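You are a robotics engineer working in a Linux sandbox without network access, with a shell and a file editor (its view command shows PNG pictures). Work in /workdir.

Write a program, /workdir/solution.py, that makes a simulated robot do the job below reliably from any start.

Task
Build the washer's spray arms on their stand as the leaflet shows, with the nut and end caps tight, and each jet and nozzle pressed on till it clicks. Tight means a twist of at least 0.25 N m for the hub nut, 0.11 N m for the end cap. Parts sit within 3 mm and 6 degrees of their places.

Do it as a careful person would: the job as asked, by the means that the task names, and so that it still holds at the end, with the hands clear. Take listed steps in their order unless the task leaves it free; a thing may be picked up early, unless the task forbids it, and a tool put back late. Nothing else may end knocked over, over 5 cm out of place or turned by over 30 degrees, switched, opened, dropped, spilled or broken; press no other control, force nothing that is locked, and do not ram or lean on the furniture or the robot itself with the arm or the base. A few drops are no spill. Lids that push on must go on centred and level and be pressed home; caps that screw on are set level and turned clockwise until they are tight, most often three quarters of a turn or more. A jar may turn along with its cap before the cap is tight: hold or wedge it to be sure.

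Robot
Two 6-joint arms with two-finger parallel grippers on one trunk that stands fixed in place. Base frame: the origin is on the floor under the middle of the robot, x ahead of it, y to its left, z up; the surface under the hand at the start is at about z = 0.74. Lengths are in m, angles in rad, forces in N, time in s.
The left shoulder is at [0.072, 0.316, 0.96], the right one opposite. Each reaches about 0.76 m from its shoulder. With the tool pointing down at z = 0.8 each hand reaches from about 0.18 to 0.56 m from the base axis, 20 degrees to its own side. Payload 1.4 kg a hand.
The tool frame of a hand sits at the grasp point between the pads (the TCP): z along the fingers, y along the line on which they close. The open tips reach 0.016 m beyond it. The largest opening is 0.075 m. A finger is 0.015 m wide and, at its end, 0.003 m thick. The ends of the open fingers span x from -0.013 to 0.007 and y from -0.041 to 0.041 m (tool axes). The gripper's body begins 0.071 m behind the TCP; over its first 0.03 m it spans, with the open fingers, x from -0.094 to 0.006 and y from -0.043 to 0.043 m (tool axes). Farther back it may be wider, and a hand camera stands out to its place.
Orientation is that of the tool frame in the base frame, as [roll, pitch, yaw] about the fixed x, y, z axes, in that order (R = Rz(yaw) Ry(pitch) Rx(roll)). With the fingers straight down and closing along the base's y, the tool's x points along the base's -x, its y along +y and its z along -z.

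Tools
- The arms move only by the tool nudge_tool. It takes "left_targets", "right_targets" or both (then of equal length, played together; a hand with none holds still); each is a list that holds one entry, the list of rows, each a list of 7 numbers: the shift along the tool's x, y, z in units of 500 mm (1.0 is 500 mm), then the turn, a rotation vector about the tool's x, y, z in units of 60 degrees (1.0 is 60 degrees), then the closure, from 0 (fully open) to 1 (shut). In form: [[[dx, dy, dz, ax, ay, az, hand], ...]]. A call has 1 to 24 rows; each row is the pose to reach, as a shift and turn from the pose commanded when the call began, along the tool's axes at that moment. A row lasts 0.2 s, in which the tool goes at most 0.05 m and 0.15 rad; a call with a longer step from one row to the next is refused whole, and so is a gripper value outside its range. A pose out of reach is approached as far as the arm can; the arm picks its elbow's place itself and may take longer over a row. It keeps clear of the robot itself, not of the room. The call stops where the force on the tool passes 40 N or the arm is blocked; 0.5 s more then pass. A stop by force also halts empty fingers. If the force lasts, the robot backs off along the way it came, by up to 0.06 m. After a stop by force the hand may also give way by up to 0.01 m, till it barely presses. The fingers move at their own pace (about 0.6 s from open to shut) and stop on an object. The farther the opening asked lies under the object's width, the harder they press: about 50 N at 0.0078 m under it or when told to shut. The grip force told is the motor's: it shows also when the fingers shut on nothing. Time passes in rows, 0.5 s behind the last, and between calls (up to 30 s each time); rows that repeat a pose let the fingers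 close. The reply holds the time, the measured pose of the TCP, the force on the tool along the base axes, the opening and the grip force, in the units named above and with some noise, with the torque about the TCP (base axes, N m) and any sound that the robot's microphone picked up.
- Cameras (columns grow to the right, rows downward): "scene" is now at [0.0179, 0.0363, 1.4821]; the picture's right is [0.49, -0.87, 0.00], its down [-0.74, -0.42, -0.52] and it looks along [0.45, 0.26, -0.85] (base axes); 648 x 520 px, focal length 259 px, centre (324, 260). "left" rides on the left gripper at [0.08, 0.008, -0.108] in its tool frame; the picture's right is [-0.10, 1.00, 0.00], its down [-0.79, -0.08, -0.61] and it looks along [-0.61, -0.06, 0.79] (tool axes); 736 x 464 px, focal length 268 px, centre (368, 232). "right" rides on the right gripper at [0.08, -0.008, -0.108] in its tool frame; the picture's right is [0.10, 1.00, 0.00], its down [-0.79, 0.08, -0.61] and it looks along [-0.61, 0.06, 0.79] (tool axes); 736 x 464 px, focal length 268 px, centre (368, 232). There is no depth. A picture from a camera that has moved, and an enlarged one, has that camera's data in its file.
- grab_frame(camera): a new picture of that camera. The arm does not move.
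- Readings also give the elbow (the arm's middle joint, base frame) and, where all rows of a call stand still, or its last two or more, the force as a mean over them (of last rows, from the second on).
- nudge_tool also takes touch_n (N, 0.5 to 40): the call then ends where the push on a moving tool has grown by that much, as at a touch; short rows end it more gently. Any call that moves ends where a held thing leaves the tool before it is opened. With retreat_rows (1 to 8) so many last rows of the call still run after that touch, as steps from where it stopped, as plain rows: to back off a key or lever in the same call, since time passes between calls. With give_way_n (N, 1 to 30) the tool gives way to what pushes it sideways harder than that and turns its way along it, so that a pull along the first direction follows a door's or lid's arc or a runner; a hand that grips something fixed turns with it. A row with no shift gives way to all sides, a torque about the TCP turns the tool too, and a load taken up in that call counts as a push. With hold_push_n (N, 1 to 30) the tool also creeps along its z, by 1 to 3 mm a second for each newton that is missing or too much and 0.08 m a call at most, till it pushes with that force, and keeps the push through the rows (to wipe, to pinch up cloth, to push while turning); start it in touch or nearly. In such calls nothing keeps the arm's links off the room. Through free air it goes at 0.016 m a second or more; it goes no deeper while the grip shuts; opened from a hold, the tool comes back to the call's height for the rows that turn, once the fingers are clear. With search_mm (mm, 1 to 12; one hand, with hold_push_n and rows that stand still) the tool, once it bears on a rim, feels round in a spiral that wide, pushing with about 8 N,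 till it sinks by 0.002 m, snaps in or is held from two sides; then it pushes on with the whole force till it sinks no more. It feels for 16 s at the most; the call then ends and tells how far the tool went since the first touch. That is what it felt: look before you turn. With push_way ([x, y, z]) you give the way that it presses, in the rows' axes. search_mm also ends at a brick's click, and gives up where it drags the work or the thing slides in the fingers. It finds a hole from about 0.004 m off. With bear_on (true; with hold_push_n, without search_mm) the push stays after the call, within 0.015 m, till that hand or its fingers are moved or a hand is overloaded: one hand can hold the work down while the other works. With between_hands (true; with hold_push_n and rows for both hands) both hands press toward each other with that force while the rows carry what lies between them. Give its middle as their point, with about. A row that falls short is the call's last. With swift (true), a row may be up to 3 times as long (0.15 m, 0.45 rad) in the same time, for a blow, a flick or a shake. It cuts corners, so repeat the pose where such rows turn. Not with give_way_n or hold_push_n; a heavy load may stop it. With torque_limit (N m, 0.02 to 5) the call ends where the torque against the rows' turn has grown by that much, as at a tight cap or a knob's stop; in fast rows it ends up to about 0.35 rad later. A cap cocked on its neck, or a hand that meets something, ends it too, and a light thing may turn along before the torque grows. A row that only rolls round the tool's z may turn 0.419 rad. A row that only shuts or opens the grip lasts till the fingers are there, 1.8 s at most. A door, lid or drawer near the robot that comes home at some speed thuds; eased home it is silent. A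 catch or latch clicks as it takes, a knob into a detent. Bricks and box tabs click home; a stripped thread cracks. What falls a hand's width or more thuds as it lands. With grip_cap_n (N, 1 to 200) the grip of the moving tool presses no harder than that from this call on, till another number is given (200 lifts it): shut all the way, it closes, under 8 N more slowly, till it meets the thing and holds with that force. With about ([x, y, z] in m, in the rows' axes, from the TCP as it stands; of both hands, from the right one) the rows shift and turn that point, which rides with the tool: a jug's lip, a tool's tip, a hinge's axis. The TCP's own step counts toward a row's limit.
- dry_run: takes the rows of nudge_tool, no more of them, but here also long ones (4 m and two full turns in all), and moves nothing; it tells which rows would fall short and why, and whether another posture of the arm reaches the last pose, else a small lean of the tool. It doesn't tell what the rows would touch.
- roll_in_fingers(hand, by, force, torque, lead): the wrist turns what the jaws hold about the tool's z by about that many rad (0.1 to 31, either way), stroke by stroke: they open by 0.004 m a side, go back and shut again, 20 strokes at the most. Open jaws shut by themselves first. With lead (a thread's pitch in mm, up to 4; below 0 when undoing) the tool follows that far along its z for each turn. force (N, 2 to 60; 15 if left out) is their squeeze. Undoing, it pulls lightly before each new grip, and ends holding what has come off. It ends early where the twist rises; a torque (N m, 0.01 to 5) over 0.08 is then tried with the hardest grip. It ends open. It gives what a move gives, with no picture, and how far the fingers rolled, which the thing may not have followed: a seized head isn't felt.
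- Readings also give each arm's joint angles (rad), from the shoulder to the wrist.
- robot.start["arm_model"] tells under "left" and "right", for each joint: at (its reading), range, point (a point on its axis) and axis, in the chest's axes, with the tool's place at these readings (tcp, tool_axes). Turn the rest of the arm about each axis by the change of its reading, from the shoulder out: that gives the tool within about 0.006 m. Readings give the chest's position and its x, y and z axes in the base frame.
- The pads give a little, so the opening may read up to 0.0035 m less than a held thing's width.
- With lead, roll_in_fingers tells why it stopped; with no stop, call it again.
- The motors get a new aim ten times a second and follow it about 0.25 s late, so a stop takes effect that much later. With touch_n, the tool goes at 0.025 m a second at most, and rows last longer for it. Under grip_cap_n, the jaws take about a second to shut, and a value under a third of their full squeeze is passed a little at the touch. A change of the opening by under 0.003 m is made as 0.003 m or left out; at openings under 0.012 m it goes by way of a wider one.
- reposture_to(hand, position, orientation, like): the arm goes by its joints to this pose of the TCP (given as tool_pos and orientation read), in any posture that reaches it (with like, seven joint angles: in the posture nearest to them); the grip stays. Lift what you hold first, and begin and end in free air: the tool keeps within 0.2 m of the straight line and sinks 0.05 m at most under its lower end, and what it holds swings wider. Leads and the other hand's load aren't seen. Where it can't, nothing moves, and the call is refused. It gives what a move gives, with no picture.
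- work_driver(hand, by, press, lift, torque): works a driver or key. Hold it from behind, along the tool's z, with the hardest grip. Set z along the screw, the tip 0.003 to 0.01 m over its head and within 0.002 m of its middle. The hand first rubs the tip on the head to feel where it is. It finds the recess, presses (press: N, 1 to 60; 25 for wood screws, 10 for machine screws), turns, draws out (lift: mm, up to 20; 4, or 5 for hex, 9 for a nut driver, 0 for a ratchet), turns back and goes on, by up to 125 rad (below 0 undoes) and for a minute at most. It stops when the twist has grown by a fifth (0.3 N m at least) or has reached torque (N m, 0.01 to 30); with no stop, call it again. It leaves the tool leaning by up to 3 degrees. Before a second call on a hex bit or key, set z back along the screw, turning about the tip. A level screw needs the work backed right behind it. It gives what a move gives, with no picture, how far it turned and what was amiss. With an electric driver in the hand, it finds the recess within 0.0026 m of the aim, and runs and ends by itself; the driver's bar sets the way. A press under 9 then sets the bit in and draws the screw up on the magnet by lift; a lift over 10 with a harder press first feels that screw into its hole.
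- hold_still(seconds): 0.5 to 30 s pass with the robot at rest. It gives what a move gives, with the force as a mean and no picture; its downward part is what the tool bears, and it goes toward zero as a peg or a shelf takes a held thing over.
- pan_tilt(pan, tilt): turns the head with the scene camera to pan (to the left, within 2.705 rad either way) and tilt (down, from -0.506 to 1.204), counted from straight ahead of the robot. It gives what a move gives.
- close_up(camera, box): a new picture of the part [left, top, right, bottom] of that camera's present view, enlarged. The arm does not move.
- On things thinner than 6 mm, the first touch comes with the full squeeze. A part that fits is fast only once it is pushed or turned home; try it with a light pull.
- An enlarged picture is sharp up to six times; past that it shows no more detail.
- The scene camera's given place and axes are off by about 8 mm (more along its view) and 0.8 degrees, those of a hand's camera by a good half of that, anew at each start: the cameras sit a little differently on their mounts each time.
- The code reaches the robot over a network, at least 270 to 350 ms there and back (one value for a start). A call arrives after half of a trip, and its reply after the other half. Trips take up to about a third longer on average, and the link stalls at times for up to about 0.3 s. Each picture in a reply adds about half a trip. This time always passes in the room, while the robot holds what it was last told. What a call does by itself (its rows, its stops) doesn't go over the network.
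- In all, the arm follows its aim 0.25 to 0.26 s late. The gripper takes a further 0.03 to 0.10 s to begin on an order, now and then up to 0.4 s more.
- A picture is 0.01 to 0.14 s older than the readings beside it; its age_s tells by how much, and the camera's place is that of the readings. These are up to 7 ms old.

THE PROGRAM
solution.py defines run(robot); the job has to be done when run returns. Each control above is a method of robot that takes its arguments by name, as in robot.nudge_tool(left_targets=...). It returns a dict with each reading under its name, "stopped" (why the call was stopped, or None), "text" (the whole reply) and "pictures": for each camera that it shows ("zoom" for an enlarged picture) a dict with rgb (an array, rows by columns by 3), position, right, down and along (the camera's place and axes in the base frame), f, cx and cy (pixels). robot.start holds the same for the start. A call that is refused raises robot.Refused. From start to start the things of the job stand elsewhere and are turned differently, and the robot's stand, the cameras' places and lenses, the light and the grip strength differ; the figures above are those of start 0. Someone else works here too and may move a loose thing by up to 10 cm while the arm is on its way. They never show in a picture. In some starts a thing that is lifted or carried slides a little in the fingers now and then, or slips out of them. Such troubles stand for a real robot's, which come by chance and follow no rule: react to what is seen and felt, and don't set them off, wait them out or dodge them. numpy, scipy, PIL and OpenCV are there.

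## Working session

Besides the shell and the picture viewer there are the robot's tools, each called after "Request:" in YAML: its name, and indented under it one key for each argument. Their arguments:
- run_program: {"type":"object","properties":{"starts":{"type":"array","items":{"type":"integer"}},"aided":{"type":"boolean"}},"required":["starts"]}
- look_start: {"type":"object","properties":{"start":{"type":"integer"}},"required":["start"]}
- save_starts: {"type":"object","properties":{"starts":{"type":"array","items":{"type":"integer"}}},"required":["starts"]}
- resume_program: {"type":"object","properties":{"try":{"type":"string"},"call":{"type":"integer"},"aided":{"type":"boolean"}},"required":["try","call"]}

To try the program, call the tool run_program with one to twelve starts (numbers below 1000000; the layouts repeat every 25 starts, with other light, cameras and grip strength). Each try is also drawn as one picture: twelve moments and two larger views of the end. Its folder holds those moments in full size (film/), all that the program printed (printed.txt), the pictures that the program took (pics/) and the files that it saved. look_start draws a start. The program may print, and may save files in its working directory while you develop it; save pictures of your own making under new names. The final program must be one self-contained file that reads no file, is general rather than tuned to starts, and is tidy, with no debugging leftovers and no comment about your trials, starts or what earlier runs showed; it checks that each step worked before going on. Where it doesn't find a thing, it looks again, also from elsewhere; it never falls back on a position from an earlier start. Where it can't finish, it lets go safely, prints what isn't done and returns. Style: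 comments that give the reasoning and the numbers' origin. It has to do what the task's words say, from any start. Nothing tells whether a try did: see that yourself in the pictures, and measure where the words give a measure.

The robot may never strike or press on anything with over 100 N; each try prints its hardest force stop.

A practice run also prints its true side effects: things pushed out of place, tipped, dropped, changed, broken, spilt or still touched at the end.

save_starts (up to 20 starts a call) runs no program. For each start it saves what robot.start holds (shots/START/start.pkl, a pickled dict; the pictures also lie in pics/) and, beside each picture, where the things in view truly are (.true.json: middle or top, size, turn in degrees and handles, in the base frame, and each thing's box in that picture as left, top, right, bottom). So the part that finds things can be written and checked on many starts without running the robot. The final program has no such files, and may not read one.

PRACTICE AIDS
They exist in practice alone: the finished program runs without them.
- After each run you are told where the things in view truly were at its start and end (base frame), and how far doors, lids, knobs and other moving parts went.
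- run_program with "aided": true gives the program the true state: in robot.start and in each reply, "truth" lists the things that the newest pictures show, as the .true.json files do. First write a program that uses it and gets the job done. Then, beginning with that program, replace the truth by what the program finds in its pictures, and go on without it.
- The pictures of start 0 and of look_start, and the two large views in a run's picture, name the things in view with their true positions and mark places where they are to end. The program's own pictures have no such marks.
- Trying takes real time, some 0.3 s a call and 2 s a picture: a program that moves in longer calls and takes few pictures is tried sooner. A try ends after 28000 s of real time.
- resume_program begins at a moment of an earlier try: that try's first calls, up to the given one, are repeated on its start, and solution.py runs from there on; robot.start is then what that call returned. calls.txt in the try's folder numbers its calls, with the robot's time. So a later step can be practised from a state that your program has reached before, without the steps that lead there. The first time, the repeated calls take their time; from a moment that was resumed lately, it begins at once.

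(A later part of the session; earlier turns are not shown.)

```bash
cd /workdir/src; cat a_geo.py c_parts.py harness.py y_run.py t50.py t38.py s.sh f.sh
```

```text
import itertools

import cv2
import numpy as np
from scipy.spatial import ConvexHull
from scipy.spatial.transform import Rotation

MM, DEG = 1e-3, np.pi / 180
UP = np.array([0., 0., 1.])
TABLE = 0.74


class Trouble(Exception):
    """A step did not work out; the caller looks again and retries, or gives up."""


class OutOfReach(Trouble):
    """The hand cannot get as far as planned."""


# ---------------------------------------------------------------- geometry

def turn(axis, angle):
    """Rotation matrices about x, y or z (0, 1, 2); the angle may be an array."""
    i, j = (axis + 1) % 3, (axis + 2) % 3
    R = np.zeros(np.shape(angle) + (3, 3))
    R[..., axis, axis] = 1
    R[..., i, i] = R[..., j, j] = np.cos(angle)
    R[..., j, i] = np.sin(angle)
    R[..., i, j] = -np.sin(angle)
    return R


def rx(angle): return turn(0, angle)
def ry(angle): return turn(1, angle)
def rz(angle): return turn(2, angle)
def rotm(vector): return Rotation.from_rotvec(vector).as_matrix()
def rotvec(R): return Rotation.from_matrix(R).as_rotvec()
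def norm(v): return np.linalg.norm(v, axis=-1)
def unit(v): return v / np.maximum(norm(v), 1e-12)[..., None]
def angle_between(a, b): return np.arccos(np.clip(np.sum(unit(a) * unit(b), -1), -1, 1))
def heading_of(v): return np.arctan2(v[..., 1], v[..., 0])


def pose(R=np.eye(3), p=(0, 0, 0)):
    """4 x 4 poses from rotations and positions, which may be stacks."""
    T = np.zeros(np.broadcast_shapes(np.shape(R)[:-2], np.shape(p)[:-1]) + (4, 4))
    T[..., :3, :3], T[..., :3, 3], T[..., 3, 3] = R, p, 1
    return T


def inv(T):
    R = np.swapaxes(T[..., :3, :3], -1, -2)
    return pose(R, -(R @ T[..., :3, 3:])[..., 0])


def apply(T, X):
    """Points carried by one pose, or rows of points by a stack of poses."""
    origin = T[:3, 3] if T.ndim == 2 else T[..., None, :3, 3]
    return np.asarray(X) @ np.swapaxes(T[..., :3, :3], -1, -2) + origin


def shift(T, d): return pose(T[..., :3, :3], T[..., :3, 3] + d)
def moved(T, x): return pose(rotm(x[3:]) @ T[:3, :3], T[:3, 3] + x[:3])
def diff(T, T0): return np.r_[T[:3, 3] - T0[:3, 3], rotvec(T[:3, :3] @ T0[:3, :3].T)]
def blend(A, B, s): return moved(A, s * diff(B, A))


def steps(A, B, length, angle):
    """Poses from behind A up to B, in steps no longer than these."""
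    d = diff(B, A)
    n = int(max(norm(d[:3]) / length, norm(d[3:]) / angle)) + 1
    return [moved(A, d * (i + 1) / n) for i in range(n)]


def stiffness(R, shifts, turns):
    """Weight matrix of a pose that is known to these spreads along the axes R."""
    W = np.kron(np.eye(2), R)
    return W @ np.diag(np.r_[np.ones(3) * shifts, np.ones(3) * turns] ** -2.) @ W.T

from b_vis import *
# ---------------------------------------------------------------- the kit
# Sizes are in mm, as measured in close-ups. A part's origin is the middle of its underside,
# z is its axis, and x runs along an arm or along the stand's plate.

class Kind:
    def __init__(self, name, shape, width, height, bite, tint=None, length=None, kg=0.):
        self.name, self.shape, self.tint, self.kg = name, shape, tint, kg
        self.width, self.height = width * MM, height * MM     # where the fingers take it
        self.bite = bite * MM                                 # fingertips above its underside
        self.round = length is None
        self.radius = (width if self.round else length) / 2 * MM
        self.most_tilt = np.pi if self.round else 35 * DEG     # past that the camera meets an arm's end
        self.reversible = name in ('bearing ring', 'spacer', 'thrust washer')
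        self.convincing = 0.62 if self.round else 0.38      # a rating that chance edges do not reach
        self.lookalike = {'bearing ring': 0.22, 'thrust washer': 0.14, 'hub nut': 0.06, 'end cap': 0.03}.get(name, 0)
        self.edge_count = 240 if self.round else 800
        self.points = np.vstack([piece.points for piece in shape])
        along = np.linspace(-1, 1, 15) * self.radius
        self.skin = self.points[::3] if self.round else np.array(
            [(x, y * self.width / 2, z * self.height) for x in along for y in (-1, 1) for z in (0, 1)])
        self.feet = self.points if self.round else np.vstack([self.points, np.outer(np.linspace(-1, 1, 41), [self.radius, 0, 0])])


def blade(root, root_width, tip, tip_width, corner, height, side):
    """One wing of a spray arm: tapered, with round corners, its edges filleted by 3 mm."""
    a, layers = np.linspace(0, np.pi / 2, 5), []
    for z, inset in ((0, 3), (0.9, 0.9), (3, 0), (height - 3, 0), (height - 0.9, 0.9), (height, 3)):
        r, w = corner - inset, root_width / 2 - inset
        half = np.vstack([np.c_[tip - corner + r * np.cos(a), tip_width / 2 - corner + r * np.sin(a), np.full(len(a), z)],
                          [root, w, z]])
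        layers += [half, half * [1, -1, 1]]
    return Solid(np.vstack(layers) * [side, 1, 1] * MM, crease=2, weight=0.4)


def spout(x, r, bore, foot, top):
    """A nipple or a threaded neck on an arm, chamfered by 1 mm."""
    return [lathe((r, foot), (r, top - 1.05), (r - 1.05, top), x=x, n=20), Rim(circle(bore, top, x, 20), weight=3)]


def plug(r):
    """A jet or a nozzle: a chamfered top with a small bore, a groove, and the socket underneath."""
    return [lathe((r, 0), (r, 14.6), (r - 2, 18), crease=0.7), Rim(circle(1.75, 18, n=16)),
            Rim(circle(r, 9), 0, 1, False), Rim(circle(r - 2.9 if r > 9 else r - 2.3, 0), -1, 1)]


def hoop(r, bore, height):
    return [lathe((r, 0), (r, height)), Rim(circle(bore, height), 1, 1, False), Rim(circle(bore, 0), -1, 1, False)]


JET_X, NECK_X, NOZZLE_X = (-97.9, -51.8, 51.8, 97.9), (-152, 152), (-119.1, -62.6, 62.6, 119.1)
BLUE, RED, GREEN, GOLD, DARK = (-.6, 0, .6), (.6, -.3, -.3), (-.6, .9, -.3), (.4, .2, -.6), (-1 / 3,) * 3

STAND = Kind('stand', [
    stack(oblong(100, 70, 3.5, 15), oblong(100, 70, 13.2, 15), oblong(99, 69, 14.2, 14), crease=2),
    lathe((25.2, 14.2), (25.2, 39.4)),
    stack(oblong(14, 9, 40), oblong(14, 9, 97.3), oblong(11.6, 6.6, 101.4), crease=1.2),
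    lathe((4.9, 101.4), (4.9, 121), (3.6, 123), n=20, crease=2)], 18, 101, 44, length=245)
RING = Kind('bearing ring', hoop(26, 18, 8.6), 52, 8.6, 0.)
SPACER = Kind('spacer', hoop(23, 18, 19), 46, 19, 4., GREEN)
WASHER = Kind('thrust washer', hoop(18, 5.7, 4), 36, 4, -1.5, GOLD)
NUT = Kind('hub nut', [lathe((19.15, 6), (19.15, 18.7), (18, 20)), lathe((10, 0), (10, 6)),
                       Rim(circle(5.4, 20), 1, 3, False), Rim(circle(5.4, 0), -1, 3, False)], 38, 20, 5.)
CAP = Kind('end cap', [lathe((13.95, 0), (14.2, 2), (14.2, 15.5), (12.95, 18.9), crease=0.8),
                       Rim(circle(10.5, 0), -1, weight=1)], 28, 19, 4.)
JET = Kind('jet', plug(9.5), 19, 18, 3.5, BLUE)
NOZZLE = Kind('nozzle', plug(7.5), 15, 18, 3.5, RED)
WASH_ARM = Kind('wash arm', sum(
    [spout(x, 5.05, 2.4, 20, 27.8) for x in JET_X] + [spout(x, 9.1, 6, 20, 29.9) for x in NECK_X],
    [stack(oblong(24, 24, 0), oblong(24, 24, 20)), Rim(oblong(14.5, 9.6, 20), blind=False),
     blade(24, 38, 170, 31, 13, 20, 1), blade(24, 38, 170, 31, 13, 20, -1)]), 48, 20, 4., length=340, kg=0.3)
RINSE_ARM = Kind('rinse arm', sum(
    [spout(x, 4.1, 1.9, 14, 21.9) for x in NOZZLE_X],
    [stack(oblong(22, 22, 0), oblong(22, 22, 14)), Rim(oblong(9.6, 14.6, 14), blind=False),
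     blade(22, 24.2, 135, 19.7, 7, 14, 1), blade(22, 24.2, 135, 19.7, 7, 14, -1)]), 44, 14, 2.5, length=270, kg=0.15)


def block(x, y, a, b, top, corner=0):
    return Solid(np.vstack([oblong(a, b, z, corner) for z in (0, top)]) + [x * MM, y * MM, 0], crease=2)


# The parts lie on and round two boards, left and right of the stand; x points toward the leaflet.
BOARD = [block(0, 0, 175, 110, 8, 12)]
BOARD_Y = (0.305, -0.305)
RESTS = ([block(x, -75, 4, 25, 18) for x in (-110, 110)],
         [block(x, 75, 4, 25, 18) for x in (-85, 85)] + [block(-40, -55, 9, 9, 18, 8)])
PEGS = ([block(x, -10, 4, 4, 13) for x in (-135, -75, -15, 45)] + [block(x, 55, 7, 7, 12, 6) for x in (-135, -70)],
        [block(x, 15, 3, 3, 13) for x in (-135, -75, -15, 45)] + [block(-40, -55, 4, 4, 24)])
LEAFLET = [block(270, 0, 75, 213, 310)]     # stands behind the gap between the boards
import pickle,time,os,traceback
from PIL import Image
np.set_printoptions(precision=4,suppress=True,linewidth=200,legacy='1.25')
OUT=open('out.txt','w');LOG=[];TRAILS=[];VIEWS=[];STATE={'n':0,'pics':0,'t':0}
def say(*a): print(*a,file=OUT,flush=True)
def mmdeg(x): return (np.asarray(x)*([1e3]*3+[57.3]*3)[:len(x)]).round(1)
def show(view,items,name,X=None,half=None,count=500):
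    if X is not None: view=view.patch(X,half,half/200)
    im=np.clip(view.image,0,255).astype(np.uint8).copy()
    for k,(shape,T) in enumerate(items):
        for u in visible_edges(shape,T,view,count)[1]: im[int(round(u[1])),int(round(u[0]))]=[(255,0,255),(0,255,0),(255,255,0)][k%3]
    t='%d %s'%(STATE['n'],name);cv2.putText(im,t,(3,13),0,.42,(0,0,0),3);cv2.putText(im,t,(3,13),0,.42,(255,255,255),1)
    os.makedirs('dbg',exist_ok=True);STATE['pics']+=1
    Image.fromarray(im).save('dbg/%04d_%03d_%s.jpg'%(STATE['n'],STATE['pics'],name.replace(' ','_')),quality=92)
class Spy:
    def __init__(s,robot): s.robot=robot;s.start=robot.start;s.Refused=robot.Refused;s.truth=robot.start.get('truth')
    def __getattr__(s,name):
        def f(**kw):
            STATE['n']+=1
            try: r=getattr(s.robot,name)(**kw)
            except s.Refused as e: say('   [%d %s REFUSED]'%(STATE['n'],name),e);raise
            STATE['t']=r.get('time_s',STATE['t'])
            if r.get('truth'): s.truth=r['truth']
            x=[l for l in r['text'].split('\n') if l and not l.startswith(('stops so far','left_','right_','chest','head','time_s','left joints','right joints'))]
            if x and name not in('grab_frame','close_up'): say('   [%d %s %.0fs]'%(STATE['n'],name,STATE['t']),{k:v for k,v in kw.items() if 'targets' not in k and k not in('like','position','orientation')},x)
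            LOG.append((STATE['n'],name,kw,{k:v for k,v in r.items() if k!='pictures'}))
            return r
        return f
    def __reduce__(s): return (dict,())
def checkpoint(job,name):
    say('=== checkpoint',name,'call',STATE['n'],'t',round(STATE['t']))
    if name=='setback':
        STATE['setbacks']=STATE.get('setbacks',0)+1
        if job.robot.truth: say('   truth',[(t['name'],t['centre'],t['tilt']) for t in job.robot.truth][:6])
        if STATE['setbacks']>12: raise RuntimeError('dev limit')
    os.makedirs('ck',exist_ok=True);import gzip;f=gzip.open('ck/%04d.pkl'%STATE['n'],'wb',1);pickle.dump((STATE['n'],freeze(job,{})),f);f.close()
def dump(): pickle.dump(LOG,open('log.pkl','wb'));pickle.dump(TRAILS,open('trails.pkl','wb'))
def freeze(o,memo):
    n=type(o).__name__
    if isinstance(o,Spy): return('@robot',)
    if n=='Kind': return('@kind',o.name)
    if n in CLASSES:
        if id(o) in memo: return('@ref',memo[id(o)])
        memo[id(o)]=k=len(memo);return('@obj',n,k,{a:freeze(v,memo) for a,v in o.__dict__.items()})
    if type(o) in(list,tuple): return type(o)(freeze(v,memo) for v in o)
    if type(o) is dict: return{a:freeze(v,memo) for a,v in o.items()}
    return o
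def unfreeze(o,robot,memo):
    if type(o) is tuple and o and isinstance(o[0],str) and o[0][:1]=='@':
        if o[0]=='@robot': return robot
        if o[0]=='@kind': return [k for k in globals().values() if type(k).__name__=='Kind' and k.name==o[1]][0]
        if o[0]=='@ref': return memo[o[1]]
        x=memo[o[2]]=object.__new__(globals()[o[1]]);x.__dict__.update({a:unfreeze(v,robot,memo) for a,v in o[3].items()});return x
    if type(o) in(list,tuple): return type(o)(unfreeze(v,robot,memo) for v in o)
    if type(o) is dict: return{a:unfreeze(v,robot,memo) for a,v in o.items()}
    return o
CLASSES=('Solid','Rim','Job','Arm','Part','Seat','Bench','Head')
def thaw(path,robot):
    import gzip
    n,x=pickle.load(gzip.open(path));STATE['n']=n;return unfreeze(x,robot,{})
def keep(view,name,**what):
    os.makedirs('views',exist_ok=True);STATE['pics']+=1
    pickle.dump(dict(image=cv2.imencode('.png',np.clip(view.image+.5,0,255).astype(np.uint8))[1],f=view.f,centre=view.centre,T=view.T,**freeze(what,{})),open('views/%04d_%s.pkl'%(STATE['n'],name.replace(' ','_')),'wb'))

def show_bench(plan,bench):
    show(plan,[(p.kind.shape,p.T) for p in bench.loose()]+[(BOARD,T) for T in bench.boards]+bench.assembly(),'bench',count=300)
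from l_job import *
RESUME=None;AGAIN=False
def run(robot):
    robot=Spy(robot);job=None
    try:
        if RESUME:
            job=thaw(RESUME,robot)
            for a in job.arms: a.take(robot.start) if 'left_tool_pos' in robot.start else 0
            if AGAIN: job.recover()
        else: job=Job(robot);job.prepare()
        job.work()
        print('done')
    except Trouble as e: print('Not done:',e,job.done)
    except Exception: say(traceback.format_exc());print(traceback.format_exc()[-600:])
    try: job.withdraw()
    except Exception: say(traceback.format_exc());print(traceback.format_exc()[-300:])
    say('end',STATE);dump()
from t38 import *
import glob,time
for run in ('032_start14','032_start1'):
    job=load(glob.glob('/workdir/runs/%s/ck/*.pkl'%run)[0]);arm=job.arms[1];first=arm.sightings
    rec=pickle.load(open('/workdir/runs/%s/rec.pkl'%run,'rb'));srt=sorted(rec,key=lambda r:r[0][2])
    for name,S in (('10',first),('8+3',first[:8]+[srt[0],srt[2],srt[5]]),('all',first+rec)):
        arm.believe(arm.USUAL);t=time.time();fit_errors(arm,S);fit_errors(arm,S)
        E=np.array([mmdeg(diff(st,arm.true_pose(q,p)@arm.lens@rel)) for q,p,st,rel,W in srt])
        print(run,name,round(time.time()-t),(arm.errors[:6]/DEG).round(1),mmdeg(arm.errors[12:18]),'made',mmdeg(diff(arm.made_up@pose(p=shoulder(-1)),pose(p=shoulder(-1)))))
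        print('    straight rms',np.sqrt((E[:20]**2).mean(0)).round(1),'max',abs(E[:20]).max(0),' rest',np.sqrt((E[20:]**2).mean(0)).round(1))
    e=[];r=[]
    for q,p,*_ in srt:
        arm.q,arm.play=q,p;T=arm.true_pose(q,p);e.append(norm(mmdeg(diff(arm.true_pose(arm.angles(T),p),T))[:3]));r.append(abs(arm.roughly(T)-q).max()/DEG)
    print('  inverse error',np.round(e[:12],1),max(e),'rough',np.round(r[:12],1))
from fake import *
import gzip,l_job
exec(open('harness.py').read().split('class Spy')[0].replace("open('out.txt','w')","sys.stdout"))
from l_job import *
src=open('harness.py').read();exec(src[src.index('def unfreeze'):src.index('def keep')])
def load(p): return thaw(p,None)
if __name__=='__main__':
    job=load('/workdir/runs/030_start8/ck/0147.pkl');arm=job.arms[0];b=job.bench;rel=b.relief()
    print(arm.T,arm.q,arm.held.kind.name,b.stand.T[:3,3])
    hand = np.vstack(finger_points(arm.width, arm.width) + (BODY,));load_=apply(arm.held.grip, arm.held.kind.skin)
    for up in (0,.02,.04,.07,.1,.14,.19):
        a=raised(arm,arm.T,up);q=arm.roughly(a)
        print(up,a[:3,3],leeway(1,q),rel.gap(apply(a,hand),3),rel.gap(apply(a,load_),3),cramped(1,q,apply(a,BODY)))
#!/bin/bash
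cd /workdir/runs; for d in $1_start*; do echo "== $d"; grep -n "SETBACK\|REFUSED\|NOT ON\|stopped\|out of reach\| rake \|thud\|Error" $d/out.txt | grep -v "torque" | sed 's/  */ /g; s/[(]\(.[a-z_]*.\), [0-9]*[)]/\1/g' | tr -d "'" | cut -c1-${W:-200}; done
#!/bin/bash
# f.sh run start lines [extra exclusions]
sed -n $3p /workdir/runs/$1_start$2/out.txt | sed 's/  */ /g' | grep -v "locate\|cand \|flat \|True \[\|found \|torque_limit\|board ${4:+\|$4}" | cut -c1-${W:-170}
```

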